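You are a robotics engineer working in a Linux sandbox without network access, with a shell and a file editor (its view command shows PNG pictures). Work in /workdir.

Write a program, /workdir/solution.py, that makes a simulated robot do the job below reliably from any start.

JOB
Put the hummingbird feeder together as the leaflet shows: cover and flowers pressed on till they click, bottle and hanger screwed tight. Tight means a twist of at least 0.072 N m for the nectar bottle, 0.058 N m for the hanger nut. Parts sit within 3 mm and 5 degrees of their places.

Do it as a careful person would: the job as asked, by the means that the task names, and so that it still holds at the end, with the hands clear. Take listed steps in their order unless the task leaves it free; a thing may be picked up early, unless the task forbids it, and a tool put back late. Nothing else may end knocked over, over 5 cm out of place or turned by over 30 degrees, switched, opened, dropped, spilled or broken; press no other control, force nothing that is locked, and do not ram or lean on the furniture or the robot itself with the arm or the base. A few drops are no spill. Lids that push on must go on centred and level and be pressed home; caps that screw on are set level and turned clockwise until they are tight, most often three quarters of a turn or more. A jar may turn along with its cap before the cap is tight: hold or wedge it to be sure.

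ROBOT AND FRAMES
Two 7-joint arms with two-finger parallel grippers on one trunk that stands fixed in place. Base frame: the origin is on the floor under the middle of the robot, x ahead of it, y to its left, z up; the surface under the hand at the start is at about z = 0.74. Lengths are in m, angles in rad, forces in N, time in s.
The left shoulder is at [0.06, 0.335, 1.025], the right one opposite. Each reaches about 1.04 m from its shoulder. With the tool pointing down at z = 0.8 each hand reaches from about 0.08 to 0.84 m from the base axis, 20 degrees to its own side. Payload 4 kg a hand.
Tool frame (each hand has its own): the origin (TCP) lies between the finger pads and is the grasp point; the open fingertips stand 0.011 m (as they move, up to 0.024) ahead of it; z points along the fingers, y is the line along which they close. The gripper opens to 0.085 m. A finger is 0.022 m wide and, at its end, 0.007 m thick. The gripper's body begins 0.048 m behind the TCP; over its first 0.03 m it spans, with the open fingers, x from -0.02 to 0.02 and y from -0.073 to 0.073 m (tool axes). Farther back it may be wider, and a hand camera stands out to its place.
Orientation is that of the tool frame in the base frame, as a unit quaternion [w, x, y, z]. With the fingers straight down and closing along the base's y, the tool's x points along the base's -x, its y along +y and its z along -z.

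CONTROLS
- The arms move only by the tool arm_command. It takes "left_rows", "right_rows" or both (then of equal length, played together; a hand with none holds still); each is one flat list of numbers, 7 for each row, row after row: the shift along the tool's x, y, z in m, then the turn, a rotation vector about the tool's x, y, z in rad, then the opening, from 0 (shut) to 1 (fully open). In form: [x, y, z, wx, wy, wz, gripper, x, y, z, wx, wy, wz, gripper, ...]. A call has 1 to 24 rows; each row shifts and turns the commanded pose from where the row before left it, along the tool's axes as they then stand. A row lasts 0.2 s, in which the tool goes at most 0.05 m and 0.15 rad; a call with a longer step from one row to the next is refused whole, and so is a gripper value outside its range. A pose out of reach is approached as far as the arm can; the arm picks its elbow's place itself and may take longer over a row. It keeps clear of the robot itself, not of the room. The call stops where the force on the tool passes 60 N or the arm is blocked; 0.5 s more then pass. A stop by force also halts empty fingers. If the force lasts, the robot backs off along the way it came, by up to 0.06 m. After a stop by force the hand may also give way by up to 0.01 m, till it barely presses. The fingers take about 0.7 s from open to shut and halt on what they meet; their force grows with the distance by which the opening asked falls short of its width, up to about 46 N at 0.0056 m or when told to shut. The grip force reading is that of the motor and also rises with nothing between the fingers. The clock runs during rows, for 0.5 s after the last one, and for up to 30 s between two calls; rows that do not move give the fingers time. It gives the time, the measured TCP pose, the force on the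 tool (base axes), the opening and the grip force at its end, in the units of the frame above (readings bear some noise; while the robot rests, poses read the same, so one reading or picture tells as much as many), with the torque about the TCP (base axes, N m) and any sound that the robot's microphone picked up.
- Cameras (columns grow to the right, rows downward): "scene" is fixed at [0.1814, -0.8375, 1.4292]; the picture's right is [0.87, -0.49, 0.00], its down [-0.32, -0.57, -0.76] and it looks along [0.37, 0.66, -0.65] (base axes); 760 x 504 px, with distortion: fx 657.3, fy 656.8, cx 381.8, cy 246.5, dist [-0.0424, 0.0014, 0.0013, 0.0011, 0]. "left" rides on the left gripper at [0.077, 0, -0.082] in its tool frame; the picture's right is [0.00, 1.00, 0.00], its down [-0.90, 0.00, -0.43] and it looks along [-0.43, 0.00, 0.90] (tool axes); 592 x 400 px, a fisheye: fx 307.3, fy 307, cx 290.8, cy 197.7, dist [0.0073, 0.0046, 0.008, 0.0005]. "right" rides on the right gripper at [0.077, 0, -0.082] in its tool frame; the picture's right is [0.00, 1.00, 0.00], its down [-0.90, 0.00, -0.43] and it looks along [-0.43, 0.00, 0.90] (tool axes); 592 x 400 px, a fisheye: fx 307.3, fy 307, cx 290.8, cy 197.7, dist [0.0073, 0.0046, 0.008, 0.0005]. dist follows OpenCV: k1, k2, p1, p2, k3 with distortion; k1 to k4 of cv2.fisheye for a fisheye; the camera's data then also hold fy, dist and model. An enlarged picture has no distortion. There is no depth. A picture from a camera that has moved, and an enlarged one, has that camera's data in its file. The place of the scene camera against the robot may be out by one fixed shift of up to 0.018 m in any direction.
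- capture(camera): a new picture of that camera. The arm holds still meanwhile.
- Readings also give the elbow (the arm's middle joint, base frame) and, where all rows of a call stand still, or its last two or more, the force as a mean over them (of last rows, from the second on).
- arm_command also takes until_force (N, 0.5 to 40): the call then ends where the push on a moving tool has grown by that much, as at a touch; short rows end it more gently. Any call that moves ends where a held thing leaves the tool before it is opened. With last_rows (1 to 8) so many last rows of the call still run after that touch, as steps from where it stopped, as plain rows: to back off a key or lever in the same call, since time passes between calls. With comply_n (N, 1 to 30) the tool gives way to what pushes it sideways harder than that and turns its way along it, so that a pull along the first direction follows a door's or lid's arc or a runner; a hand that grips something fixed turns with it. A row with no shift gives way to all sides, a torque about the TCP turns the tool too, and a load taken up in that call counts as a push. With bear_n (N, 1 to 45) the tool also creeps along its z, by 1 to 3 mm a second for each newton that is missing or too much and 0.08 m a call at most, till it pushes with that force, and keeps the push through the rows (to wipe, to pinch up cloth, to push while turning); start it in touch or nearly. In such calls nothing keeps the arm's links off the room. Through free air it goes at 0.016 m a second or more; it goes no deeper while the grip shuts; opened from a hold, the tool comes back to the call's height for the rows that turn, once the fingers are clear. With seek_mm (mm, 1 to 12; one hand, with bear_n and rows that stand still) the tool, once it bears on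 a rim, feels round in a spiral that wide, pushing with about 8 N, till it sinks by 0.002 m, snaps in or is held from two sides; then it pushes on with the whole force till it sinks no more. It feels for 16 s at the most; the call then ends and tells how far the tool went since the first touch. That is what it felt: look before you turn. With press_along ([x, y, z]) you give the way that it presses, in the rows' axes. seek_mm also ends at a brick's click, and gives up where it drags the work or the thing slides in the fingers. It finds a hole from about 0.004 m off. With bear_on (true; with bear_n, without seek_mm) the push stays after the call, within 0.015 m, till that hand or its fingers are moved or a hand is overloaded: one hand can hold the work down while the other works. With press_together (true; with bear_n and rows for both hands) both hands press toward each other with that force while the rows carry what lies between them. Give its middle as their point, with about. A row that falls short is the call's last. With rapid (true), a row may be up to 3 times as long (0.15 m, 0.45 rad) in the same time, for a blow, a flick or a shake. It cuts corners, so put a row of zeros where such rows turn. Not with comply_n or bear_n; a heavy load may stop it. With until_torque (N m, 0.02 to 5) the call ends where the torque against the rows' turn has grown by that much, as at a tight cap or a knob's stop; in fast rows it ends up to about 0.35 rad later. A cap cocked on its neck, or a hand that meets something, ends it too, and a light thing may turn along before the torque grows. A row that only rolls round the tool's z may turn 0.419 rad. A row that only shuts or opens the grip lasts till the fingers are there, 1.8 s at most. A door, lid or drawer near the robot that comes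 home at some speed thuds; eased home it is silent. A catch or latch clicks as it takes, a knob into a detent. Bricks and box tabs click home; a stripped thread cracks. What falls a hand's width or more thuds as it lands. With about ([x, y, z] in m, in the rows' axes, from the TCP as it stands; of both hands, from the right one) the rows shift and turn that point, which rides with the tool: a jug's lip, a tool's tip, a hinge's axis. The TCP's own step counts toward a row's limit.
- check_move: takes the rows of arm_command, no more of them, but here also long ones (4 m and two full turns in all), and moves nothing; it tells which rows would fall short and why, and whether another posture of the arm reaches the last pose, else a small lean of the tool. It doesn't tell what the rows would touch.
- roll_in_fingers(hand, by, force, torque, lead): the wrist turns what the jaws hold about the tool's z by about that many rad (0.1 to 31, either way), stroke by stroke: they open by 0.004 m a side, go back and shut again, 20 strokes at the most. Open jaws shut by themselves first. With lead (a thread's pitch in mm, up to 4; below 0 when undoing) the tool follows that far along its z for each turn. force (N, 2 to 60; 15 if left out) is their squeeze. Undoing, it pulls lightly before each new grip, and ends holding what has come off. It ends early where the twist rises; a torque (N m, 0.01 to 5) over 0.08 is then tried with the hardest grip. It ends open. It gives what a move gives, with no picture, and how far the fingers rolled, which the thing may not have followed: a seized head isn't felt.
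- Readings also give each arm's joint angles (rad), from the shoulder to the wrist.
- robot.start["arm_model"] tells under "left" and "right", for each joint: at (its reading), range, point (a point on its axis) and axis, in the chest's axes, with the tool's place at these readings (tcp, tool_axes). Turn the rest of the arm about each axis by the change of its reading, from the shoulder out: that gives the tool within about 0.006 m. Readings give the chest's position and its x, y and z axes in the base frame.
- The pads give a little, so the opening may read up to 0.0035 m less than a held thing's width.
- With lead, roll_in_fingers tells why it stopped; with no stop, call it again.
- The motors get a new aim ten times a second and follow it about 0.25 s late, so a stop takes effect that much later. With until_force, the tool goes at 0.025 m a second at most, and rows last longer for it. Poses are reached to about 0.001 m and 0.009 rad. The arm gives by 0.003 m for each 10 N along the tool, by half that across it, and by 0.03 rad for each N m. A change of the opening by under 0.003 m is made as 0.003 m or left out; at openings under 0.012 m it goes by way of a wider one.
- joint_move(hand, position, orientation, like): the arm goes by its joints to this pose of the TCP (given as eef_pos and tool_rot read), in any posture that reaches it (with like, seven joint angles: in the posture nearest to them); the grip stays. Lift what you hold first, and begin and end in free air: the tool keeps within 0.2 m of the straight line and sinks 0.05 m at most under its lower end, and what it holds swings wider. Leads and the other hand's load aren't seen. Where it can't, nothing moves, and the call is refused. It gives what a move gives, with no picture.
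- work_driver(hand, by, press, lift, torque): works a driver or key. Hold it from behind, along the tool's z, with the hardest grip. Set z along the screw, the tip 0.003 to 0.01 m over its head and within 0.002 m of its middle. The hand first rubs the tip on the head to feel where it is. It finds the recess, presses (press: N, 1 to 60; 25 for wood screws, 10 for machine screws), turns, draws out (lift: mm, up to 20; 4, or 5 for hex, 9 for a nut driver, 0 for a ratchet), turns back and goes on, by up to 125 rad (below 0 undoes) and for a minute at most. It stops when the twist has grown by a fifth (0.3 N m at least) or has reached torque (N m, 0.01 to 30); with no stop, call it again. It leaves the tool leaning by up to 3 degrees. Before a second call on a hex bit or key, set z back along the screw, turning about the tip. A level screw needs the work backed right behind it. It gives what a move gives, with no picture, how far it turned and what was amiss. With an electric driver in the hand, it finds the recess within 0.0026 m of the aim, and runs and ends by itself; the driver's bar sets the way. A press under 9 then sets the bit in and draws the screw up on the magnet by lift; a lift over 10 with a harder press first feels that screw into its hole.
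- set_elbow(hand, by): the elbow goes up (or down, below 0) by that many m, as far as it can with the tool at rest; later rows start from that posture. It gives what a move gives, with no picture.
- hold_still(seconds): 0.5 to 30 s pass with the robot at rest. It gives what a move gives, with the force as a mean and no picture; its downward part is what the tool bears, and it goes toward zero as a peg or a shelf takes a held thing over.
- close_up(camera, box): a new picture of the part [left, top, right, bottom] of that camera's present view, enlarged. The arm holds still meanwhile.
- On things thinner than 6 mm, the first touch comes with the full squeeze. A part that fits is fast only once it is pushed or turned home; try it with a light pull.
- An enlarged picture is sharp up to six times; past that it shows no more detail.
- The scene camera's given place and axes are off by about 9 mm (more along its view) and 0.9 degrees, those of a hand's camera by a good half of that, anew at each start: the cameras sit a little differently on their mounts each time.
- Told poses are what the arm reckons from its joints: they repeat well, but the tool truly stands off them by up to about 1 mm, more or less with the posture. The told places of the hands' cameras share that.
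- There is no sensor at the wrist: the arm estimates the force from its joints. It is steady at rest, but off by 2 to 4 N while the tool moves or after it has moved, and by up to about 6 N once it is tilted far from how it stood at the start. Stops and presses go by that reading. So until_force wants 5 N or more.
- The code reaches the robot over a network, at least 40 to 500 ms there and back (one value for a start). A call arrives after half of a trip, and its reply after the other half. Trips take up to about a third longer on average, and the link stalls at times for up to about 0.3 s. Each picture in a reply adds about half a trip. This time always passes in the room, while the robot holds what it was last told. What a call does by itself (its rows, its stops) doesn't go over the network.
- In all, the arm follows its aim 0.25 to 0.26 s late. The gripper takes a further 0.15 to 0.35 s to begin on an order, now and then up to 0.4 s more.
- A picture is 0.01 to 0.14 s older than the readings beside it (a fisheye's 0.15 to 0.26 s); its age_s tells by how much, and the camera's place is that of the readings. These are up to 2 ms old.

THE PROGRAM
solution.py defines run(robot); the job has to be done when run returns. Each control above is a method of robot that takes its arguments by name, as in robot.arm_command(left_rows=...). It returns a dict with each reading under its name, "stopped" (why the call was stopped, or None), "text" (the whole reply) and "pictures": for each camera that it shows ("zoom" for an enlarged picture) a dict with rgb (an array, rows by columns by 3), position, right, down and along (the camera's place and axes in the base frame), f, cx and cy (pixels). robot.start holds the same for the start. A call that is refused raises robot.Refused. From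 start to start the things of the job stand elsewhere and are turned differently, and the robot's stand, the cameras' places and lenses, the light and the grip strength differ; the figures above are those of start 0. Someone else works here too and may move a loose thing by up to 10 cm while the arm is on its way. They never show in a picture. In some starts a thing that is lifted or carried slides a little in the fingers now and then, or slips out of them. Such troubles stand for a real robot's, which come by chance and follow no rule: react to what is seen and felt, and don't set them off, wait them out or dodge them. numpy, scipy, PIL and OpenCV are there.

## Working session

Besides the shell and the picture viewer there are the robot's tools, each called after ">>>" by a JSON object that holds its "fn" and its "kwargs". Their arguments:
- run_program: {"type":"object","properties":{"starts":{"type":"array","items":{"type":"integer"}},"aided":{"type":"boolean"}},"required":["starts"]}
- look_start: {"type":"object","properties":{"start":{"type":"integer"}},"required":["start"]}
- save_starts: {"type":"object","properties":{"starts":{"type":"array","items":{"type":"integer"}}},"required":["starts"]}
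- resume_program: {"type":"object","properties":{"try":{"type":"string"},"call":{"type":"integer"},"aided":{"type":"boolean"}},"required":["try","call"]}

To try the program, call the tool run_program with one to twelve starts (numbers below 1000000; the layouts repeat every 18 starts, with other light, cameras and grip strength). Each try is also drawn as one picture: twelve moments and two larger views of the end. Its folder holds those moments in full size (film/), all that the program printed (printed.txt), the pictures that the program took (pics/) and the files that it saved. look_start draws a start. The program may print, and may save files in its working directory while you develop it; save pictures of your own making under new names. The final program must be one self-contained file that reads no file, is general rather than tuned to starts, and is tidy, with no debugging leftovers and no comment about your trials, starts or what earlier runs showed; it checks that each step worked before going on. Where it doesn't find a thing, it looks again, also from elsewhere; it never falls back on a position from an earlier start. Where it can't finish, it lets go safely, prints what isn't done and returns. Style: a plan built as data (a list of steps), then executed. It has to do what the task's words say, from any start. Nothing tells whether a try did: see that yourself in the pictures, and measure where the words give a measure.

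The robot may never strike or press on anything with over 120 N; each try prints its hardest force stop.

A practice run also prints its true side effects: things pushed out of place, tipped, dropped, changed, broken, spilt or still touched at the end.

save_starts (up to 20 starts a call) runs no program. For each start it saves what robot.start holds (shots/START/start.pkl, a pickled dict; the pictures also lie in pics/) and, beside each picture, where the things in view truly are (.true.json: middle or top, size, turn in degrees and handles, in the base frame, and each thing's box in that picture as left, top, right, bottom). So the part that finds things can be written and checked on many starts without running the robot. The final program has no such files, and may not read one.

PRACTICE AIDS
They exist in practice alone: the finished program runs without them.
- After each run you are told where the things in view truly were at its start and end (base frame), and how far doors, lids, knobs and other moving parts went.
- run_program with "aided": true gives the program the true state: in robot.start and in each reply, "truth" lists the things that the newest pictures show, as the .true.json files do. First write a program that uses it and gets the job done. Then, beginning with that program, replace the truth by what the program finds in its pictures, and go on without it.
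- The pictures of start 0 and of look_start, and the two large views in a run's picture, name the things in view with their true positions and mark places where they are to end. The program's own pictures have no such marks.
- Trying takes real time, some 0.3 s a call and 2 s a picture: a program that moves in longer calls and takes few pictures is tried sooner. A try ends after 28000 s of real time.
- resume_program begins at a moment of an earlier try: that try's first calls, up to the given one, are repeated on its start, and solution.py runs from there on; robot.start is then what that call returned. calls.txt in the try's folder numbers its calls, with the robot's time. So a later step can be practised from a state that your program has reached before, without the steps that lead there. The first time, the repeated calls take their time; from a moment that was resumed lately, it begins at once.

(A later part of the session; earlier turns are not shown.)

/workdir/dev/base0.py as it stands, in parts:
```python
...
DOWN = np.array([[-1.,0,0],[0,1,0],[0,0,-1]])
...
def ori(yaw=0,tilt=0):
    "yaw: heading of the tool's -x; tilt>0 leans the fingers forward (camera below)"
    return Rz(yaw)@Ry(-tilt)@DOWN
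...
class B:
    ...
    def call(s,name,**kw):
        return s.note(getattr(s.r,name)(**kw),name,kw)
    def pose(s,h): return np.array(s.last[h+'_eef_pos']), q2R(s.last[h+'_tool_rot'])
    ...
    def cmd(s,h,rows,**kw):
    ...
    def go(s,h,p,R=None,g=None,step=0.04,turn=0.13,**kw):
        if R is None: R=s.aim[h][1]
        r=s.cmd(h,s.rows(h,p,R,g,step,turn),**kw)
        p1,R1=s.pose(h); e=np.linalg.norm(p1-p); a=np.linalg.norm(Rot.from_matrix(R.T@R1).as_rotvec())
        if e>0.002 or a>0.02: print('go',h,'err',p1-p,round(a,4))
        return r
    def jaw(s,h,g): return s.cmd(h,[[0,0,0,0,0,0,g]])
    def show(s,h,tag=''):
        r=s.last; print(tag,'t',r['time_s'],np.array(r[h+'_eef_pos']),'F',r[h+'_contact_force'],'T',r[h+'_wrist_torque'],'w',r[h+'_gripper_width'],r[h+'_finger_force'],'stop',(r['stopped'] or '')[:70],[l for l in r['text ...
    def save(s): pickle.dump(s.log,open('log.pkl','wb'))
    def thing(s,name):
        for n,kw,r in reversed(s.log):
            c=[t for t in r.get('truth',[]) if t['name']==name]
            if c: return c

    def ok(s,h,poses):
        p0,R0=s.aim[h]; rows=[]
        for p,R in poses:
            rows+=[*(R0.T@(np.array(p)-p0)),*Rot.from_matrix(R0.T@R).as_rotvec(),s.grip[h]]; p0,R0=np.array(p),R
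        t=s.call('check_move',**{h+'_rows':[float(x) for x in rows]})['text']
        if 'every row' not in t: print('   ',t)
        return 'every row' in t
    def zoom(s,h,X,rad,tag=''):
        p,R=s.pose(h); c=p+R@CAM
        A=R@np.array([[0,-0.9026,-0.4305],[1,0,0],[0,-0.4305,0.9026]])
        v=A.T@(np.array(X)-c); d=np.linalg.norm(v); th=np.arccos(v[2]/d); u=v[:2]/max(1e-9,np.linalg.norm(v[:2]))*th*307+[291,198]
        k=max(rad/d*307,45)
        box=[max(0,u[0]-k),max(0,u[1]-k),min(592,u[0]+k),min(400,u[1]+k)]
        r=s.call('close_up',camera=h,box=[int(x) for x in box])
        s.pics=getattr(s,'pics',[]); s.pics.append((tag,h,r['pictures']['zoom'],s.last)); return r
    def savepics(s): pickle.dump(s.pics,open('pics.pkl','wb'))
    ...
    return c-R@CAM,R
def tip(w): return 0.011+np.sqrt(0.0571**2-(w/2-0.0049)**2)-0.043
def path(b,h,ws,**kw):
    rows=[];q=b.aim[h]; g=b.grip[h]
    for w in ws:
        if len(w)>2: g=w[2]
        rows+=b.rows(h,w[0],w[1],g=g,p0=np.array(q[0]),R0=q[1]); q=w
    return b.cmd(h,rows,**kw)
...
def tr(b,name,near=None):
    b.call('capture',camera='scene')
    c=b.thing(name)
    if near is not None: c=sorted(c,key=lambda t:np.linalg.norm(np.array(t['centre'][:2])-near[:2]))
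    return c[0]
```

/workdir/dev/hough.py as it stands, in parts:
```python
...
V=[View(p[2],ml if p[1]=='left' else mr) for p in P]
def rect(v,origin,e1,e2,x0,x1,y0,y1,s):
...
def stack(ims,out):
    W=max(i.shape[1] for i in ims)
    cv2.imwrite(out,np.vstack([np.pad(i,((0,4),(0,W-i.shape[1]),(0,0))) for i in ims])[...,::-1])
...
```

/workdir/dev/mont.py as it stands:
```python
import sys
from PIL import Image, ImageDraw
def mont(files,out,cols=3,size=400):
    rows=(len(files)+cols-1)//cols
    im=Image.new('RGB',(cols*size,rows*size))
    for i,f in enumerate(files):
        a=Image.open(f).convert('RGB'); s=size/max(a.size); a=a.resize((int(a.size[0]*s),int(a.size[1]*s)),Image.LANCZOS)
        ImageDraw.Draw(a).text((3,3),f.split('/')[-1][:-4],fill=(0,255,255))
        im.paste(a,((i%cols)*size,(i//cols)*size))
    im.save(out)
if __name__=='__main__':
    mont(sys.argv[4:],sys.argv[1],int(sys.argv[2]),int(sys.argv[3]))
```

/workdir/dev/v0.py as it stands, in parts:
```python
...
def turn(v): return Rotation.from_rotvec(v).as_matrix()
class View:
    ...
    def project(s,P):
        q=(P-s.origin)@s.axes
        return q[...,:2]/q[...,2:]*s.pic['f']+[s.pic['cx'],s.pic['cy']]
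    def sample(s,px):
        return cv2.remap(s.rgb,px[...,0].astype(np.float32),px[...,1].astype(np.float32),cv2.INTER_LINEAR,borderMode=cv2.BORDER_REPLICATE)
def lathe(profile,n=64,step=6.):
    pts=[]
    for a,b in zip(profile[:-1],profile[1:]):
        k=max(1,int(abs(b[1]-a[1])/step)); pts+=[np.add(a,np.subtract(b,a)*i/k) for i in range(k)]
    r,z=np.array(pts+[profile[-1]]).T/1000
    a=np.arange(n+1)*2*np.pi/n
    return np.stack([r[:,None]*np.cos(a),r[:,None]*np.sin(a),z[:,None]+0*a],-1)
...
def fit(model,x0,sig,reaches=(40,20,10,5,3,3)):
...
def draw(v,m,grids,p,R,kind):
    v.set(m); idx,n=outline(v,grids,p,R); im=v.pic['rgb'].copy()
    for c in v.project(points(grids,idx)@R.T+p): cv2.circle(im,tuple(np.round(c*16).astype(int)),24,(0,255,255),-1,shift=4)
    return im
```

```bash
cd /workdir; cat > dev/showlog.py <<'EOF'
import pickle,sys,numpy as np
np.set_printoptions(precision=4, suppress=True, linewidth=200)
L=pickle.load(open(sys.argv[1]+'/log.pkl','rb'))
for i in range(int(sys.argv[2]),min(len(L),int(sys.argv[3]))):
    n,kw,r=L[i]
    if 'time_s' not in r: continue
    h='left' if 'left_rows' in kw or kw.get('hand')=='left' else 'right'
    rows=np.array(kw.get(h+'_rows',[0]*7)).reshape(-1,7)
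    print(i,n[:5],h[0],len(rows),(1000*rows[:,:3].sum(0)).round(1),rows[:,3:6].sum(0).round(3),round(rows[-1,6],2),{k:v for k,v in kw.items() if 'rows' not in k},'->',np.array(r[h+'_eef_pos']),r[h+'_tool_rot'],r[h+'_contact_force'],r[h+'_gripper_width'])
EOF
python3 dev/showlog.py runs/005_start0 42 70;  cd runs/005_start0/pics; python3 ../../../dev/mont.py /tmp/m.png 3 480 037_left.png 039_left.png 080_zoom.png 060_right.png 062_right.png
```

```text
42 arm_c l 10 [ 52.2 370.2 -94.5] [0. 0. 0.] 1.0 {} -> [0.4505 0.3512 0.9494] [0.002, -0.068, 0.998, 0.0] [-1.3, -0.8, -0.9] 0.0852
44 arm_c r 8 [-189.2  178.2  166. ] [ 0.002  0.004 -0.004] 0.76 {} -> [ 0.5905 -0.2708  0.8337] [0.001, 0.002, 1.0, 0.0] [1.9, 0.6, 0.3] 0.0652
45 arm_c r 1 [ 0.5 -1.2 -0.9] [0. 0. 0.] 0.76 {} -> [ 0.5892 -0.2734  0.8353] [-0.001, 0.002, 1.0, 0.0] [0.2, 0.9, -0.2] 0.0652
46 arm_c r 1 [-0.8  1.4  0.7] [0. 0. 0.] 0.76 {} -> [ 0.5904 -0.2714  0.8344] [-0.001, 0.002, 1.0, 0.001] [-0.6, 1.0, -1.4] 0.0652
47 arm_c r 2 [ 0.3 -0.2 60.3] [0. 0. 0.] 0.76 {} -> [ 0.5898 -0.2711  0.774 ] [-0.001, 0.001, 1.0, 0.0] [0.9, 1.5, -0.9] 0.0652
48 arm_c r 1 [0. 0. 0.] [0. 0. 0.] 0.0 {} -> [ 0.5897 -0.2713  0.7744] [-0.001, 0.001, 1.0, 0.0] [0.8, 1.6, -0.7] 0.0484
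49 arm_c r 2 [  0.  -0. -60.] [0. 0. 0.] 0.0 {} -> [ 0.5899 -0.2724  0.8347] [0.0, 0.002, 1.0, 0.0] [1.4, 1.9, -2.2] 0.0484
52 arm_c r 5 [ 25.  180.   -1.5] [0. 0. 0.] 0.0 {} -> [ 0.5649 -0.0915  0.8356] [0.0, 0.002, 1.0, -0.001] [1.7, 0.4, -1.6] 0.0484
54 arm_c r 1 [-0. -0. 28.] [0. 0. 0.] 0.0 {} -> [ 0.565  -0.0915  0.8077] [-0.001, 0.001, 1.0, 0.0] [1.3, 0.3, 0.0] 0.0484
55 arm_c r 1 [-0.  -0.5 -0.4] [0. 0. 0.] 0.0 {} -> [ 0.5648 -0.0917  0.8082] [-0.001, 0.002, 1.0, 0.0] [0.8, 0.0, -0.1] 0.0484
56 arm_c r 1 [-0.2 -0.3  0.1] [0. 0. 0.] 0.0 {} -> [ 0.5652 -0.0931  0.8079] [-0.001, 0.002, 1.0, 0.0] [-0.1, 1.0, 0.5] 0.0484
57 arm_c r 6 [ 0.2  0.8 17.4] [0. 0. 0.] 0.0 {'until_force': 6} -> [ 0.5656 -0.0928  0.7966] [-0.001, 0.001, 1.0, 0.0] [1.4, 1.4, 0.7] 0.0484
59 arm_c r 6 [0. 0. 0.] [0. 0. 0.] 0.0 {'bear_n': 10} -> [ 0.5658 -0.0926  0.7965] [0.0, 0.002, 1.0, 0.0] [0.4, -0.6, 9.0] 0.0484
61 arm_c r 6 [0. 0. 0.] [0. 0. 0.] 0.0 {'bear_n': 20} -> [ 0.566  -0.0925  0.7963] [0.002, 0.002, 1.0, 0.0] [-2.4, -2.5, 18.9] 0.0484
63 arm_c r 6 [0. 0. 0.] [0. 0. 0.] 0.0 {'bear_n': 30} -> [ 0.5665 -0.0918  0.7938] [0.003, -0.003, 1.0, 0.001] [-5.0, -2.5, 28.7] 0.0484
65 arm_c r 6 [0. 0. 0.] [0. 0. 0.] 0.0 {'bear_n': 45} -> [ 0.5667 -0.0916  0.7937] [0.003, -0.002, 1.0, 0.001] [-9.4, -5.7, 44.6] 0.0484
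67 arm_c r 1 [0. 0. 0.] [0. 0. 0.] 0.76 {} -> [ 0.5677 -0.0918  0.7923] [0.003, -0.002, 1.0, 0.001] [1.0, -0.4, 0.8] 0.0652
68 arm_c r 3 [   1.1   -0.2 -102.4] [0. 0. 0.] 0.76 {} -> [ 0.5643 -0.0929  0.8695] [-0.002, -0.002, 1.0, 0.0] [2.2, 1.9, -0.3] 0.0652
```

View /tmp/m.png

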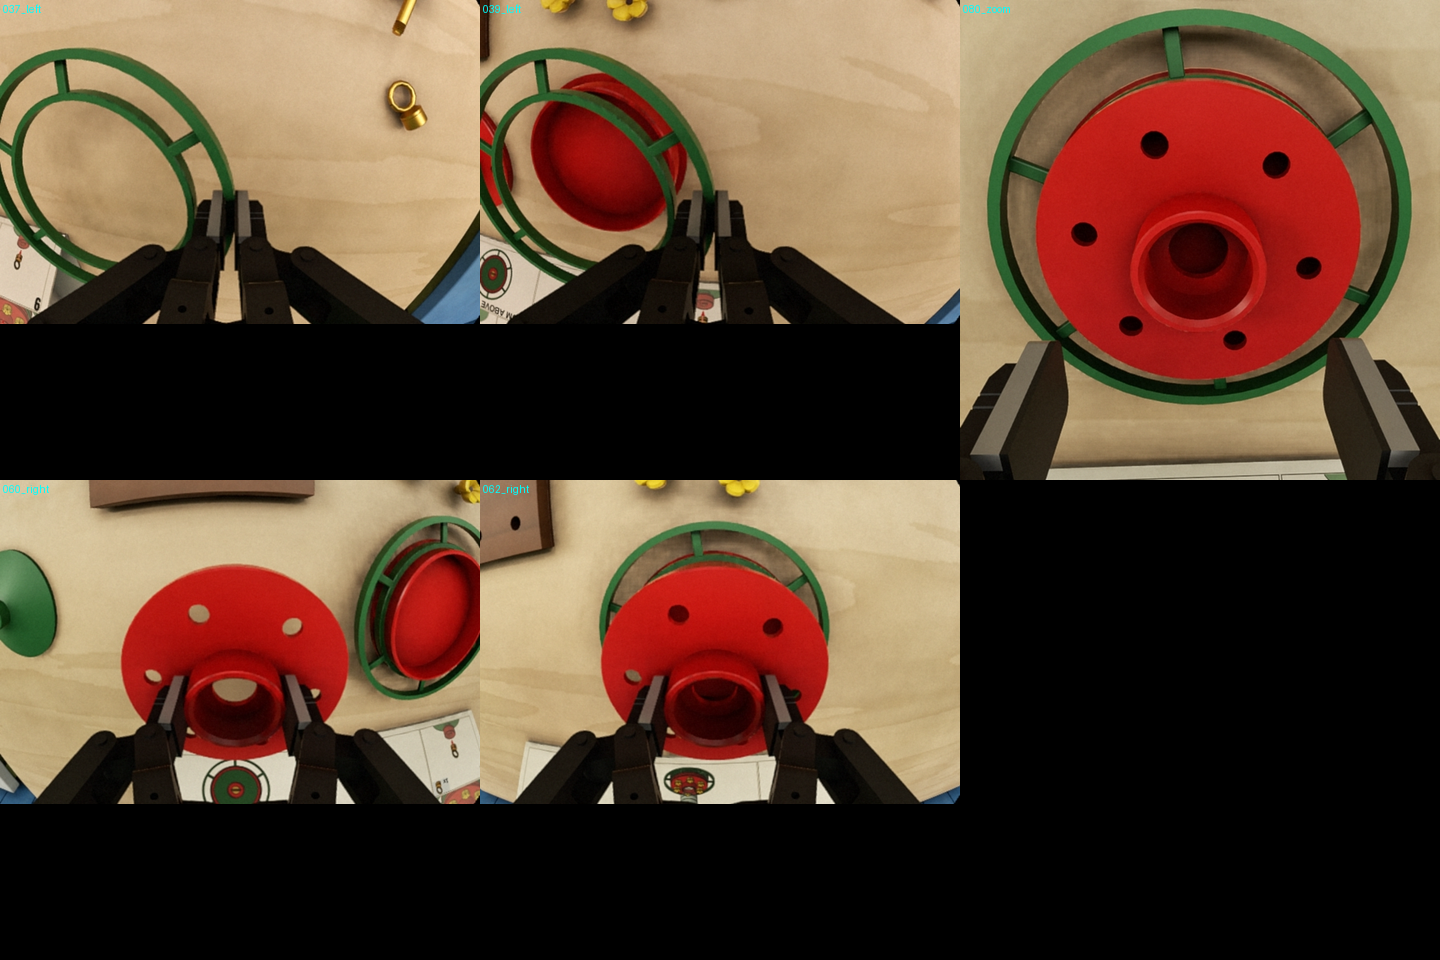

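```bash
cd /workdir && tail -3 runs/005_start0/calls.txt; cat dev/base0.py > solution.py; cat >> solution.py <<'EOF'
def run(robot):
    b=B(robot); D=np.radians; G=lambda w:w/0.085
    h='right'; R=ori(0)
    a=np.radians(25.5); M=np.array([[0,-np.cos(a),-np.sin(a)],[1,0,0],[0,-np.sin(a),np.cos(a)]])
    def rep(tag):
        p=b.call('capture',camera=h)['pictures'][h]; A=np.array([p['right'],p['down'],p['along']]).T; Rc=A@M.T
        pc=p['position']-Rc@[0.077,0,-0.0815]
        print(tag,'eef',(1000*(b.pose(h)[0]-b.aim[h][0])).round(1),'cam',(1000*(pc-b.aim[h][0])).round(1),'rot',(1000*Rot.from_matrix(Rc@b.aim[h][1].T).as_rotvec()).round(1))
    still=lambda n:b.cmd(h,[[0,0,0,0,0,0,b.grip[h]]]*n)
    for src in ([0.4,-0.3,0.9],[0.65,-0.3,0.95],[0.5,0.1,0.9]):
        b.go(h,src,R); b.go(h,[0.56,-0.09,0.88],R); rep('arrive'); still(5); rep('still')
        b.go(h,[0.56,-0.09,0.86],R,step=0.005); rep('slow down')
        b.go(h,[0.56,-0.09,0.84],R,step=0.005); rep('slow down')
        b.go(h,[0.5605,-0.0895,0.835],R,step=0.005); rep('slow down')
        b.go(h,[0.560,-0.090,0.830],R,step=0.005); rep('slow down')
        b.go(h,[0.56,-0.09,0.88],R); rep('up')
    b.save()
EOF
```

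```text
68 80.2 s arm_command
69 80.3 s capture
70 80.6 s close_up
```

>>> {"fn": "resume_program", "kwargs": {"try": "005_start0", "call": 68, "aided": true}}

```text
start 0: the program ran to its end; ended at 124 s after 45 calls; force stops 0; side effects: none; picture: runs/006_start0/film.png
truly, at the start (base frame, m): feeder basin middle [0.565, -0.093, 0.754], turned 106.0 degrees; perch ring middle [0.592, 0.154, 0.747], turned -82.0 degrees; bottle seal middle [0.348, 0.043, 0.744], turned 19.0 degrees; rain guard middle [0.555, -0.487, 0.757], turned 106.0 degrees; ant moat middle [0.36, 0.14, 0.75], turned -116.0 degrees; basin cover middle [0.59, -0.272, 0.756], turned -98.0 degrees; feeder flower middle [0.421, -0.021, 0.751], turned -92.0 degrees; feeder flower middle [0.332, -0.085, 0.751], turned -121.0 degrees; feeder flower middle [0.335, -0.404, 0.751], turned -162.0 degrees; feeder flower middle [0.443, -0.129, 0.751], turned 30.0 degrees; feeder flower middle [0.373, -0.132, 0.751], turned 9.0 degrees; feeder flower middle [0.45, -0.075, 0.751], turned -143.0 degrees; nectar bottle middle [0.389, 0.348, 0.769], turned 166.0 degrees; hanger nut middle [0.513, 0.368, 0.748], turned -44.0 degrees; flower holder middle [0.435, -0.295, 0.749], turned -90.0 degrees; leaflet middle [0.81, -0.142, 0.873], turned -88.0 degrees
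truly, at the end (base frame, m): feeder basin middle [0.567, -0.091, 0.754], turned 105.0 degrees; perch ring middle [0.568, -0.091, 0.753], turned -82.0 degrees; bottle seal middle [0.348, 0.043, 0.744], turned 19.0 degrees; rain guard middle [0.555, -0.487, 0.757], turned 106.0 degrees; ant moat middle [0.36, 0.14, 0.75], turned -116.0 degrees; basin cover middle [0.567, -0.091, 0.777], turned -99.0 degrees; feeder flower middle [0.421, -0.021, 0.751], turned -92.0 degrees; feeder flower middle [0.332, -0.085, 0.751], turned -121.0 degrees; feeder flower middle [0.335, -0.404, 0.751], turned -162.0 degrees; feeder flower middle [0.443, -0.129, 0.751], turned 30.0 degrees; feeder flower middle [0.373, -0.132, 0.751], turned 9.0 degrees; feeder flower middle [0.45, -0.075, 0.751], turned -143.0 degrees; nectar bottle middle [0.389, 0.348, 0.769], turned 166.0 degrees; hanger nut middle [0.513, 0.368, 0.748], turned -44.0 degrees; leaflet middle [0.81, -0.142, 0.873], turned -88.0 degrees; flower holder middle [0.435, -0.295, 0.749], turned -90.0 degrees
arrive eef [ 0.3 -1.  -1. ] cam [-0.1 -0.3 -1. ] rot [ 0.5 -2.9 -3.9]
still eef [-0.3  0.4 -1. ] cam [-0.4  1.2 -0.9] rot [ 0.3 -3.2 -3.7]
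slow down eef [ 0.3  0.  -0.9] cam [-0.2  0.7 -1. ] rot [-0.3 -2.3 -3.7]
slow down eef [-0.  -0.1 -1.5] cam [-0.3  0.9 -1.2] rot [ 0.2 -2.5 -3.5]
slow down eef [ 0.1  0.4 -0.7] cam [ 0.   1.1 -1. ] rot [ 0.2 -2.7 -3.7]
slow down eef [ 0.4  0.  -0.5] cam [ 0.1  1.1 -0.8] rot [ 0.4 -2.8 -3.6]
up eef [-0.1 -0.3 -0.3] cam [-0.5  0.6 -0.5] rot [ 1.1 -3.3 -3.6]
arrive eef [ 0.5  0.1 -0.9] cam [-0.5  1.3 -1.1] rot [-0.9 -2.5 -3.2]
still eef [-0.1 -0.2 -0.7] cam [-0.5  1.  -1. ] rot [ 0.6 -2.8 -3.4]
slow down eef [-0.1 -0.1 -0.8] cam [-0.5  0.8 -1. ] rot [ 0.5 -2.6 -4.1]
slow down eef [ 0.2  0.1 -1.4] cam [-0.1  0.6 -1.3] rot [-0.1 -2.3 -3.4]
slow down eef [ 0.  -0.3 -0.8] cam [-0.3  0.5 -1.2] rot [ 0.5 -2.8 -3.6]
slow down eef [ 0.3 -0.6 -1.4] cam [ 0.1 -0.2 -1.2] rot [ 0.2 -2.4 -3.9]
up eef [ 0.2 -0.7 -0.4] cam [-0.1  0.3 -0.7] rot [ 0.7 -3.4 -3.7]
arrive eef [ 0.1 -0.1 -0.7] cam [-0.4  0.8 -1. ] rot [ 0.7 -3.  -3.6]
still eef [ 0.  -0.1 -0.7] cam [-0.4  0.8 -0.9] rot [ 0.7 -3.1 -3.6]
slow down eef [0.5 0.  0. ] cam [ 0.4  0.9 -0.2] rot [ 0.4 -3.1 -3.8]
slow down eef [ 0.2  0.2 -0.5] cam [-0.   0.9 -0.8] rot [-0.  -2.3 -3.2]
slow down eef [ 0.3 -0.5 -0.4] cam [-0.1  0.4 -0.4] rot [ 0.3 -3.  -3.7]
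slow down eef [ 0.9  0.  -0.3] cam [ 0.5  1.1 -0.4] rot [ 0.4 -2.6 -3.4]
up eef [ 0.  -0.1 -0.2] cam [-0.3  1.  -0.1] rot [ 1.2 -2.9 -3.9]
```

```bash
cd /workdir; cat > dev/h3.py <<'EOF'
import sys; sys.path.insert(0,'dev')
from hough import *
I=np.eye(3); ex,ey,ez=I
def Rz(a): return turn([0,0,a])
# cover holes
c=np.array([0.5904,-0.2719,0.7402])
def flower(d,n=60):
    r0,dr,zt,zh,zs,rs,rb=d
    G=lathe([(0,0),(rb,0),(rs,zs-4),(rs,zs),(r0-0.3,zh),(r0,zt-1),(r0-1.5,zt),(0,zt)],n,step=4)
    a=np.arange(n+1)*2*np.pi/n; big=np.linalg.norm(G[:,0,:2],axis=1)>0.008
    G[big,:,:2]*=(1-dr*(1-np.abs(np.cos(2.5*a)))**1.3)[None,:,None]
    return [G]
best=None
for y0 in np.radians([0,18,36,54]):
    x,r=fit(lambda x:[(V[i],ml,flower(x[3:]),np.array([x[0],x[1],0.74]),Rz(x[2]),'yellow') for i in (13,14)],[0.420,-0.0207,y0,12.7,0.2,22.5,12,9,4.5,3.5],[0.002,0.002,0.5,1,0.1,0.5,2,2,1,1],(20,10,5,3,3))
    print(x,r)
    if best is None or sum(q[2] for q in r)<best[0]: best=(sum(q[2] for q in r),x)
x=best[1]
ims=[draw(V[i],ml,flower(x[3:]),np.array([x[0],x[1],0.74]),Rz(x[2]),0)[120:500,120:500] for i in (13,14)]
def nut(d):
    rb,hb,zc,Rr,rt=d
    a=np.arange(13)*np.pi/6; b=np.arange(13)*np.pi/6
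    rr=Rr+rt*np.cos(b)[:,None]
    T=np.stack([rr*np.cos(a),-rt*np.sin(b)[:,None]+0*a,zc+rr*np.sin(a)],-1)/1000
    return [lathe([(0,0),(rb-0.7,0),(rb,0.7),(rb,hb-0.7),(rb-0.7,hb),(0,hb)],48,4),T]
def nutR(x): return Rz(x[3])@turn([x[4],0,0])@Rz(x[5])
x,r=fit(lambda x:[(V[i],ml,nut(x[6:]),x[:3],nutR(x),'yellow') for i in (15,16,17)],[0.526,0.381,0.7535,np.radians(-44),np.radians(108),0,10.8,13,25,11,2.4],[0.003]*3+[0.1]*3+[1,2,2,1,0.5],(40,20,20,10,5,3,3))
print(x,np.degrees(x[3:6]),r, 'centre', x[:3]+nutR(x)@[0,0,0.0195])
ims+=[draw(V[i],ml,nut(x[6:]),x[:3],nutR(x),0)[::3,::3].repeat(2,0).repeat(2,1)[:380,:380] for i in (17,)]
def bottle(d): return [lathe([(0,0),(d[0],0),(d[0],14),(d[1],32),(d[1],d[2]),(d[3],d[2]),(d[3],d[4]),(d[5],d[6]),(d[7],d[6]),(d[7],d[8]),(d[9],d[8]),(d[9],162),(d[9]-1,164),(0,164)])]
def bR(x): return Rz(x[3])@turn([0,x[4],0])
x,r=fit(lambda x:[(V[i],ml,bottle(x[5:]),x[:3],bR(x),'bottle') for i in (18,19,20,21)],[0.3095,0.3678,0.7675,np.radians(-14),np.radians(89),18,27,100,29,110,25,114,12,121,3.8],[0.003]*3+[0.05]*2+[1]*10,(20,10,5,3,3))
print(x,np.degrees(x[3:5]),r)
top=rect(V[22],c+[0,0,0.0102],ex,ey,-57,57,-57,57,5)
stack([np.hstack(ims),np.hstack([top,draw(V[20],ml,bottle(x[5:]),x[:3],bR(x),0)[:570]])],'/tmp/m.png')
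for i in (22,23,24):
    t=rect(V[i],c+[0,0,0.0102],ex,ey,-60,60,-60,60,10)
    v=V[i]; xs=np.arange(-60,60,0.1); G=c+[0,0,0.0102]+np.stack([*np.meshgrid(xs,xs),0*np.add.outer(xs,xs)],-1)/1000
    im=v.sample(v.project(G))[...,0]; m=(im<0.78*cv2.medianBlur(im.astype(np.uint8),201)).astype(np.uint8)
    n,l,st,ce=cv2.connectedComponentsWithStats(m)
    print([(round(np.hypot(*(q/10-60)),1),round(np.degrees(np.arctan2(*(q/10-60)[::-1]))%60,1),round(np.sqrt(s[4]/np.pi)/10,1)) for s,q in zip(st,ce) if 4000<s[4]<12000 and np.hypot(*(q/10-60))>35])
EOF
python3 dev/h3.py 2>&1 | sed 's/np.float64//g'
```

```text
[ 0.4206 -0.0208  0.0203 12.6237 -0.0102 22.6235 13.6234  9.      4.5     3.349 ] [(34, 0.22, 2.75), (60, -0.07, 1.58)]
[ 0.4204 -0.0208  0.557  13.1395  0.1471 22.6559 13.6559  8.9995  4.5005  3.3533] [(56, -0.08, 2.28), (73, 0.12, 2.26)]
[ 0.4203 -0.0208  0.596  13.2108  0.1974 22.7203 13.7203  8.9786  4.5266  3.3353] [(60, 0.17, 2.12), (75, -0.18, 2.01)]
[ 0.4204 -0.0208  0.6847 12.8286  0.0901 23.0459 14.0459  8.9992  4.5009  3.303 ] [(44, -1.62, 2.5), (70, 0.17, 1.99)]
[ 0.5251  0.3807  0.7538 -0.7688  1.8997 -0.0046 10.5761  9.5298 25.9364 11.0897  2.4622] [-44.0507 108.8429  -0.2633] [(79, -0.56, 0.83), (56, 0.32, 0.82), (78, 0.54, 1.62)] centre [0.5123 0.3674 0.7475]
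[  0.3088   0.3675   0.7679  -0.2459   1.5639  16.0486  24.6391 101.3694  28.7221 109.0089  21.8925 112.4383  11.9147 120.       3.9954] [-14.0866  89.6065] [(135, 0.39, 0.63), (158, -0.04, 0.98), (138, -1.28, 1.48), (126, 0.02, 0.82)]
[((63.6), (23.7), (4.5)), ((45.0), (21.2), (5.1)), ((44.9), (21.2), (5.1)), ((45.0), (21.3), (5.1)), ((44.9), (21.3), (5.1)), ((45.0), (21.3), (5.1)), ((45.0), (21.4), (5.1))]
[((45.0), (21.2), (5.1)), ((63.9), (26.7), (3.8)), ((44.9), (21.2), (5.1)), ((45.0), (21.3), (5.1)), ((44.9), (21.3), (5.1)), ((44.9), (21.3), (5.1)), ((44.9), (21.4), (5.1))]
[((45.3), (20.9), (5.1)), ((44.9), (20.8), (5.2)), ((45.5), (21.2), (5.1)), ((44.7), (21.2), (5.2)), ((45.2), (21.7), (5.1)), ((44.9), (21.6), (5.1))]
```

View /tmp/m.png

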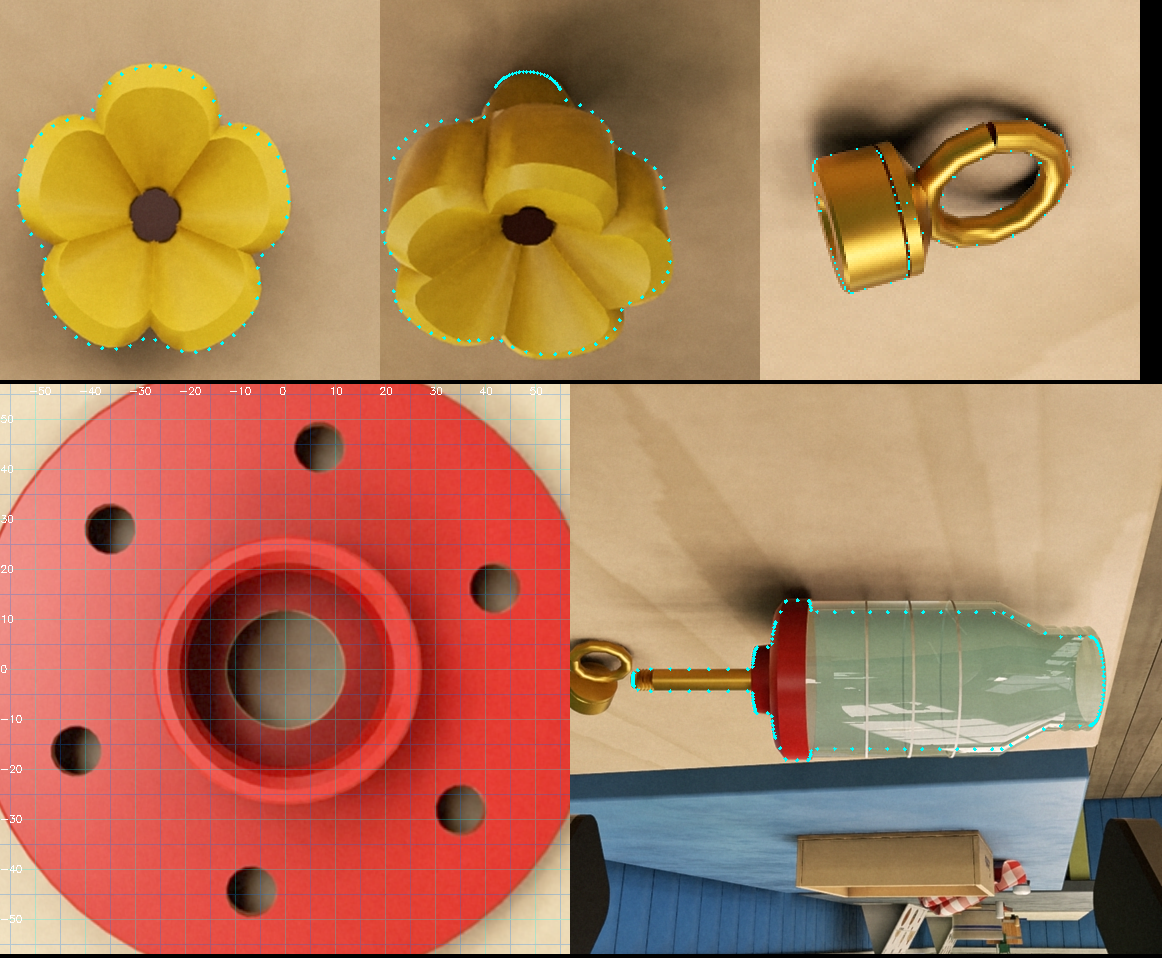

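```bash
cd /workdir && sed -i 's/def tip(w): return 0.011+/def tip(w): return 0.0104+/' dev/base0.py && cat >> dev/base0.py <<'EOF'
def short(t): return t['centre'],t['yaw'],t['tilt']
def resync(b,h): b.aim[h]=(b.pose(h)[0],b.aim[h][1])
EOF
cat dev/base0.py > solution.py; cat >> solution.py <<'EOF'
def run(robot):
    b=B(robot); D=np.radians; G=lambda w:w/0.085
    h='right'; b.grip[h]=0.76
    b.go(h,[0.5,-0.25,0.9],ori(0))
    F=[(0.421,-0.021),(0.332,-0.085),(0.335,-0.404),(0.443,-0.129),(0.373,-0.132),(0.45,-0.075)]
    for k,(f,err) in enumerate(zip(F,(0,0.001,0.002,0.003,0,0))):
        cov=tr(b,'basin cover'); a=D(cov['yaw']+60*k); yaw=(a+np.pi/2+0.6)%np.pi-np.pi/2-0.6; R=ori(yaw)
        hole=np.array(cov['centre'])+0.045*np.array([np.cos(a),np.sin(a),0]); hole[2]=0.771
        g=np.array([*f,0.7545+tip(0.024)])
        p=b.aim[h][0]
        path(b,h,[([p[0],p[1],0.86],b.aim[h][1]),(g+[0,0,0.07],R,G(0.036)),(g+[0,0,0.02],R)]); b.go(h,g,step=0.007); b.jaw(h,0); b.show(h,f'== flower {k} grip')
        b.go(h,g+[0,0,0.08]); print(short(tr(b,'feeder flower',g))); b.zoom(h,g+[0,0,0.058],0.022,'flower in hand')
        t=hole+[err,0,g[2]-0.74]
        path(b,h,[(t+[0,0,0.04],R),(t+[0,0,0.008],R)]); 
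        if k==0: b.zoom(h,hole,0.04,'over hole')
        b.go(h,t-[0,0,0.014],step=0.003,until_force=6); b.show(h,'touch'); print('depth',1000*(t-b.pose(h)[0]),short(tr(b,'feeder flower',t)))
        if k==3:
            b.cmd(h,[[0,0,0,0,0,0,0]]*4,bear_n=25,seek_mm=4); b.show(h,'seek'); print(1000*(t-b.pose(h)[0]))
        for f in (8,14,22,35):
            if 'snap' in b.last['text'] or 'click' in b.last['text']: break
            b.cmd(h,[[0,0,0,0,0,0,0]]*6,bear_n=f); b.show(h,f'bear {f}'); print(1000*(t-b.pose(h)[0]))
        b.jaw(h,G(0.032)); b.show(h,'open'); b.go(h,b.pose(h)[0]+[0,0,0.05]); resync(b,h); print(short(tr(b,'feeder flower',t)),short(b.thing('basin cover')[0]))
    b.go(h,[0.5,-0.3,0.95],ori(0))
    h='left'; R=ori(0); resync(b,h)
    g=np.array([0.3475,0.0432,0.7435+tip(0.038)])
    path(b,h,[(g+[0,0,0.07],R,G(0.05)),(g+[0,0,0.02],R)]); b.go(h,g,step=0.007); b.jaw(h,G(0.036)); b.show(h,'seal grip'); b.jaw(h,G(0.032)); b.show(h,'seal grip')
    b.go(h,g+[0,0,0.08]); print(short(tr(b,'bottle seal'))); b.zoom(h,g+[0,0,0.058],0.032,'seal in hand')
    t=np.array(b.thing('basin cover')[0]['centre']); t[2]=0.7925+tip(0.038)
    path(b,h,[(t+[0,0,0.04],R),(t+[0,0,0.008],R)]); b.go(h,t-[0,0,0.002],step=0.003,until_force=6); b.show(h,'touch'); print(1000*(t-b.pose(h)[0]),short(tr(b,'bottle seal')))
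    b.jaw(h,G(0.046)); b.show(h); b.go(h,t+[0,0,0.08]); print(short(tr(b,'bottle seal'))); b.zoom(h,t-[0,0,0.03],0.07,'seal in')
    b.go(h,[0.45,0.3,0.95],g=1)
    b.save(); b.savepics()
EOF
```

```text
(no output)
```

>>> {"fn": "resume_program", "kwargs": {"try": "005_start0", "call": 68, "aided": true}}

```text
start 0: the program ran to its end; ended at 215 s after 102 calls; force stops 0; side effects: none; picture: runs/007_start0/film.png
truly, at the start (base frame, m): feeder basin middle [0.565, -0.093, 0.754], turned 106.0 degrees; perch ring middle [0.592, 0.154, 0.747], turned -82.0 degrees; bottle seal middle [0.348, 0.043, 0.744], turned 19.0 degrees; rain guard middle [0.555, -0.487, 0.757], turned 106.0 degrees; ant moat middle [0.36, 0.14, 0.75], turned -116.0 degrees; basin cover middle [0.59, -0.272, 0.756], turned -98.0 degrees; feeder flower middle [0.421, -0.021, 0.751], turned -92.0 degrees; feeder flower middle [0.332, -0.085, 0.751], turned -121.0 degrees; feeder flower middle [0.335, -0.404, 0.751], turned -162.0 degrees; feeder flower middle [0.443, -0.129, 0.751], turned 30.0 degrees; feeder flower middle [0.373, -0.132, 0.751], turned 9.0 degrees; feeder flower middle [0.45, -0.075, 0.751], turned -143.0 degrees; nectar bottle middle [0.389, 0.348, 0.769], turned 166.0 degrees; hanger nut middle [0.513, 0.368, 0.748], turned -44.0 degrees; flower holder middle [0.435, -0.295, 0.749], turned -90.0 degrees; leaflet middle [0.81, -0.142, 0.873], turned -88.0 degrees
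truly, at the end (base frame, m): feeder basin middle [0.566, -0.089, 0.754], turned 107.0 degrees; perch ring middle [0.567, -0.089, 0.753], turned -82.0 degrees; bottle seal middle [0.567, -0.088, 0.776], turned 19.0 degrees; rain guard middle [0.555, -0.487, 0.757], turned 106.0 degrees; ant moat middle [0.36, 0.14, 0.75], turned -116.0 degrees; basin cover middle [0.566, -0.089, 0.777], turned -98.0 degrees; feeder flower middle [0.56, -0.133, 0.772], turned -100.0 degrees; feeder flower middle [0.602, -0.116, 0.772], turned -119.0 degrees; feeder flower middle [0.608, -0.072, 0.772], turned -159.0 degrees; feeder flower middle [0.573, -0.044, 0.772], turned 30.0 degrees; feeder flower middle [0.531, -0.061, 0.772], turned 8.0 degrees; feeder flower middle [0.525, -0.105, 0.772], turned -144.0 degrees; nectar bottle middle [0.389, 0.348, 0.769], turned 166.0 degrees; hanger nut middle [0.513, 0.368, 0.748], turned -44.0 degrees; flower holder middle [0.435, -0.295, 0.749], turned -90.0 degrees; leaflet middle [0.81, -0.142, 0.873], turned -88.0 degrees

[ 4.8142  1.4163 10.4569]
open t 155.3 [ 0.5751 -0.0471  0.7991] F [0.7, 0.6, -1.6] T [-0.08, 0.02, 0.11] w 0.0316 0.1 stop  []
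([0.574, -0.045, 0.772], 31.0, 0) ([0.567, -0.09, 0.777], -98.0, 0)
== flower 4 grip t 162.3 [ 0.3731 -0.1323  0.7784] F [-0.2, 1.0, -0.8] T [-0.04, -0.09, -0.06] w 0.024 45.4 stop  []
([0.372, -0.132, 0.831], 9.0, 1)
go right err [ 0.0006 -0.0001  0.005 ] 0.0024
touch t 168.6 [ 0.5321 -0.0624  0.8006] F [-0.7, 1.8, 1.2] T [-0.29, -0.32, 0.11] w 0.024 45.3 stop stopped in row 8 (right hand): the force on the tool changed by as muc []
depth [-0.5605  0.1048  8.9569] ([0.531, -0.062, 0.774], 9.0, 1)
bear 8 t 171.0 [ 0.5321 -0.0623  0.8004] F [-0.7, 1.5, 5.9] T [-0.31, -0.26, 0.15] w 0.024 45.4 stop  []
[-0.5605  0.0048  9.1569]
bear 14 t 172.9 [ 0.5325 -0.0625  0.7997] F [-2.6, -1.5, 14.3] T [-0.35, 0.08, 0.09] w 0.024 45.8 stop  ['heard: snap']
[-0.9605  0.2048  9.8569]
open t 174.8 [ 0.5323 -0.0626  0.7997] F [0.4, 1.3, 0.4] T [-0.19, -0.12, 0.11] w 0.0324 0.1 stop  []
go right err [-0.0007  0.0002 -0.0084] 0.0028
([0.531, -0.062, 0.772], 9.0, 0) ([0.567, -0.089, 0.777], -98.0, 0)
== flower 5 grip t 183.3 [ 0.45   -0.0751  0.7789] F [0.1, 0.7, -1.2] T [-0.12, 0.09, -0.07] w 0.0244 45.9 stop  []
([0.449, -0.074, 0.83], -143.0, 0)
go right err [-0.0003  0.0002  0.0054] 0.002
touch t 189.3 [ 0.525  -0.1057  0.801 ] F [0.6, 1.3, -0.2] T [-0.31, 0.01, 0.03] w 0.0244 45.6 stop stopped in row 8 (right hand): the force on the tool changed by as muc []
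depth [ 0.2767 -0.1573  8.5569] ([0.524, -0.105, 0.774], -143.0, 0)
bear 8 t 191.4 [ 0.5253 -0.1057  0.7999] F [-1.2, 0.5, 8.5] T [-0.37, 0.14, 0.06] w 0.0244 46.0 stop  ['heard: snap']
[-0.0233 -0.1573  9.6569]
open t 193.0 [ 0.5252 -0.1057  0.7999] F [1.1, 2.3, -0.9] T [-0.34, 0.08, 0.1] w 0.0316 0.1 stop  []
go right err [-0.0001 -0.0004 -0.0049] 0.002
([0.525, -0.105, 0.772], -144.0, 0) ([0.566, -0.088, 0.777], -98.0, 0)
seal grip t 201.6 [0.3473 0.0433 0.7659] F [0.2, 0.0, 0.9] T [-0.11, -0.02, 0.12] w 0.0364 1.4 stop  []
seal grip t 203.3 [0.3473 0.0433 0.766 ] F [0.0, 0.0, 0.7] T [-0.11, -0.03, 0.12] w 0.0328 0.4 stop  []
([0.348, 0.043, 0.822], 17.0, 1)
go left err [0.0003 0.0005 0.0035] 0.0045
touch t 208.6 [ 0.5663 -0.0875  0.8167] F [-1.0, 0.8, 3.7] T [-0.1, 0.07, 0.08] w 0.0328 0.7 stop  []
[-0.3    -0.5    -1.4683] ([0.567, -0.088, 0.776], 19.0, 0)
 t 210.5 [ 0.5662 -0.0873  0.8166] F [0.2, 0.2, -0.9] T [-0.11, 0.01, 0.1] w 0.0464 0.0 stop  []
([0.567, -0.088, 0.776], 19.0, 0)
```

```bash
cd /workdir; grep -v '^go ' runs/007_start0/printed.txt | sed 's/stop stopped.*muc//; s/T \[[^]]*\]//' | head -42 | cut -c1-170; python3 - <<'EOF'
import pickle
P=pickle.load(open('runs/007_start0/pics.pkl','rb'))
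from PIL import Image
import os; os.makedirs('/tmp/s7',exist_ok=True)
for i,p in enumerate(P): Image.fromarray(p[2]['rgb']).save(f'/tmp/s7/{i:02d}.png')
EOF
python3 dev/mont.py /tmp/m.png 5 280 /tmp/s7/0[01278].png
```

```text
== flower 0 grip t 90.3 [ 0.4217 -0.0202  0.7784] F [0.3, 1.7, -0.3]  w 0.024 45.6 stop  []
([0.42, -0.021, 0.831], -101.0, 0)
touch t 96.5 [ 0.5604 -0.1358  0.8009] F [0.8, 1.3, 0.1]  w 0.0232 45.6  []
depth [-0.4396  0.354   8.6569] ([0.559, -0.135, 0.774], -101.0, 0)
bear 8 t 98.6 [ 0.5604 -0.1354  0.7994] F [0.1, 0.4, 8.3]  w 0.0232 45.5 stop  ['heard: snap']
[-0.4396 -0.046  10.1569]
open t 100.2 [ 0.5602 -0.1354  0.7994] F [1.3, 1.9, -0.2]  w 0.032 0.1 stop  []
([0.559, -0.135, 0.772], -101.0, 0) ([0.567, -0.091, 0.777], -100.0, 0)
== flower 1 grip t 107.2 [ 0.3315 -0.0854  0.7791] F [-1.0, 1.9, 0.6]  w 0.024 45.7 stop  []
([0.331, -0.085, 0.831], -120.0, 1)
touch t 113.4 [ 0.6021 -0.1195  0.801 ] F [0.3, 0.4, -2.2]  w 0.024 45.9  ['heard: snap']
depth [ 0.372  -0.4254  8.5569] ([0.601, -0.119, 0.773], -120.0, 1)
open t 114.9 [ 0.6021 -0.1195  0.8011] F [0.2, 1.9, -0.2]  w 0.0324 0.1 stop  []
([0.601, -0.119, 0.772], -120.0, 0) ([0.567, -0.091, 0.777], -100.0, 0)
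== flower 2 grip t 122.0 [ 0.334  -0.4036  0.7782] F [1.9, 1.3, -0.1]  w 0.0232 46.3 stop  []
([0.334, -0.404, 0.831], -162.0, 0)
touch t 129.3 [ 0.6109 -0.0749  0.8031] F [-0.4, 2.6, 0.0]  w 0.0232 46.0  []
depth [ 0.3862 -0.7091  6.4569] ([0.611, -0.074, 0.774], -160.0, 0)
bear 8 t 131.3 [ 0.6111 -0.075   0.8021] F [-2.4, 1.7, 8.8]  w 0.0232 45.5 stop  ['heard: snap']
[ 0.1862 -0.6091  7.4569]
open t 133.0 [ 0.611  -0.0751  0.8021] F [-0.3, 3.1, 0.3]  w 0.032 0.1 stop  []
([0.611, -0.074, 0.772], -160.0, 0) ([0.569, -0.09, 0.777], -100.0, 0)
== flower 3 grip t 141.7 [ 0.4428 -0.13    0.7778] F [1.1, 0.5, 0.9]  w 0.0244 45.7 stop  []
([0.442, -0.128, 0.832], 31.0, 1)
touch t 146.9 [ 0.5801 -0.0463  0.8099] F [-0.3, 1.4, 0.4]  w 0.0244 46.0  []
depth [-0.2858  0.6163 -0.3431] ([0.579, -0.044, 0.783], 31.0, 1)
seek t 154.1 [ 0.575  -0.0471  0.7991] F [0.4, 0.4, -1.7]  w 0.0244 45.8 stop stopped in row 4 (right hand): it sank and bears again, or is held fro ['the right tool went
[ 4.8142  1.4163 10.4569]
open t 155.3 [ 0.5751 -0.0471  0.7991] F [0.7, 0.6, -1.6]  w 0.0316 0.1 stop  []
([0.574, -0.045, 0.772], 31.0, 0) ([0.567, -0.09, 0.777], -98.0, 0)
== flower 4 grip t 162.3 [ 0.3731 -0.1323  0.7784] F [-0.2, 1.0, -0.8]  w 0.024 45.4 stop  []
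([0.372, -0.132, 0.831], 9.0, 1)
touch t 168.6 [ 0.5321 -0.0624  0.8006] F [-0.7, 1.8, 1.2]  w 0.024 45.3  []
depth [-0.5605  0.1048  8.9569] ([0.531, -0.062, 0.774], 9.0, 1)
bear 8 t 171.0 [ 0.5321 -0.0623  0.8004] F [-0.7, 1.5, 5.9]  w 0.024 45.4 stop  []
[-0.5605  0.0048  9.1569]
bear 14 t 172.9 [ 0.5325 -0.0625  0.7997] F [-2.6, -1.5, 14.3]  w 0.024 45.8 stop  ['heard: snap']
[-0.9605  0.2048  9.8569]
open t 174.8 [ 0.5323 -0.0626  0.7997] F [0.4, 1.3, 0.4]  w 0.0324 0.1 stop  []
([0.531, -0.062, 0.772], 9.0, 0) ([0.567, -0.089, 0.777], -98.0, 0)
== flower 5 grip t 183.3 [ 0.45   -0.0751  0.7789] F [0.1, 0.7, -1.2]  w 0.0244 45.9 stop  []
([0.449, -0.074, 0.83], -143.0, 0)
```

View /tmp/m.png

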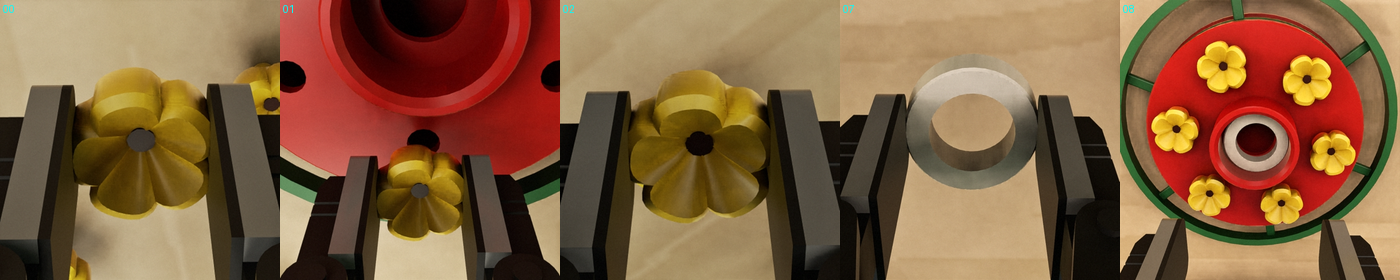

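```bash
cd /workdir && tail -1 runs/007_start0/calls.txt; cat >> dev/base0.py <<'EOF'
def swing(R):
    "R = turn(lean) Rz(yaw) DOWN"
    z=R[:,2]; ax=np.cross([0,0,-1],z); s=np.linalg.norm(ax); lean=ax/max(s,1e-9)*np.arctan2(s,-z[2])
    Y=Rot.from_rotvec(-lean).as_matrix()@R@DOWN
    return lean,np.arctan2(Y[1,0],Y[0,0])
def unwrap(h,yaw):
    c=np.radians(115)*(1 if h=='left' else -1); return (yaw-c+np.pi)%(2*np.pi)-np.pi+c
def arc(b,h,p,R,g=None):
    p0,R0=b.aim[h]; l0,y0=swing(R0); l1,y1=swing(R); y0,y1=unwrap(h,y0),unwrap(h,y1)
    n=int(max(np.linalg.norm(np.array(p)-p0)/0.04,(np.linalg.norm(l1-l0)+abs(y1-y0))/0.14))+1
    ws=[(p0+(np.array(p)-p0)*t,Rot.from_rotvec(l0+(l1-l0)*t).as_matrix()@ori(y0+(y1-y0)*t),b.grip[h] if g is None else g) for t in np.arange(1,n+1)/n]
    b.ok(h,[w[:2] for w in ws[::-1][::3][::-1]])
    rows=[];q=(p0,R0)
    for w in ws: rows+=b.rows(h,w[0],w[1],g=w[2],p0=q[0],R0=q[1],step=0.05,turn=0.15); q=w
    b.cmd(h,rows); print('arc',h,1000*(b.pose(h)[0]-p),b.last[h+'_joint angles'],b.last['stopped'])
def frame(x,z):
    x=np.array(x,float); z=np.array(z,float); z/=np.linalg.norm(z); x-=z*(x@z); x/=np.linalg.norm(x); return np.array([x,np.cross(z,x),z]).T
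EOF
cat dev/base0.py > solution.py; cat >> solution.py <<'EOF'
def run(robot):
    b=B(robot); D=np.radians; G=lambda w:w/0.085
    b.grip={'left':1,'right':0.4}
    arc(b,'left',[0.42,0.2,0.95],frame([0,0,1],[0,-1,-0.2]))
    for yaw,g in ((0,1),(0,0.35),(-90,1),(-90,0.35)):
        arc(b,'right',[0.42,-0.12,0.9],ori(D(yaw)),g); b.zoom('left',[0.42,-0.12,0.98],0.13,f'hand {yaw}')
    arc(b,'right',[0.42,-0.3,1.05],ori(0),0.45)
    h='left'
    ax=np.array([np.cos(D(-14.1)),np.sin(D(-14.1)),0]); g=np.array([0.3088,0.3675,0.7685])+0.062*ax; R=frame(ax,[0,0,-1])
    arc(b,h,g+[0,0,0.1],R,G(0.078)); b.go(h,g,step=0.02); b.jaw(h,0); b.show(h,'grip'); b.go(h,g+[0,0,0.11]); b.show(h); b.call('capture',camera=h)
    H=np.array([0.42,0.08,0.88])
    arc(b,h,H,frame([0,0,1],[0.4,-0.92,0])); b.show(h); bt=tr(b,'nectar bottle'); print(short(bt)); b.call('capture',camera=h)
    h='right'; R=ori(D(23)); g=H+[0,0,-0.062+0.1135+tip(0.024)]
    arc(b,h,g+[0,0,0.08],R,G(0.04)); b.call('capture',camera=h); b.zoom(h,g-[0,0,0.03],0.06,'above bottle')
    b.go(h,g,step=0.01,until_force=6); b.show(h,'down'); b.jaw(h,0); b.show(h,'grip'); b.show('left')
    b.call('capture',camera='left'); b.call('close_up',camera='scene',box=[200,0,400,200])
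    b.jaw('left',1); b.show(h); print(short(tr(b,'nectar bottle')))
    p,R=b.aim['left']; b.go('left',p-R[:,2]*0.12); b.call('capture',camera='left'); b.zoom(h,g-[0,0,0.05],0.06,'bottle in hand')
    arc(b,'left',[0.4,0.35,0.95],ori(D(60)))
    t=np.array(tr(b,'basin cover')['centre']); t[2]=0.793+0.1135+tip(0.024)
    arc(b,h,t+[0,0,0.03],ori(D(30))); print(short(tr(b,'nectar bottle')),t); b.call('capture',camera=h)
    b.go(h,t-[0,0,0.02],step=0.004,until_force=6); b.show(h,'touch'); print(1000*(b.pose(h)[0]-t),short(tr(b,'nectar bottle')))
    b.save(); b.savepics()
EOF
```

```text
170 215.1 s arm_command
```

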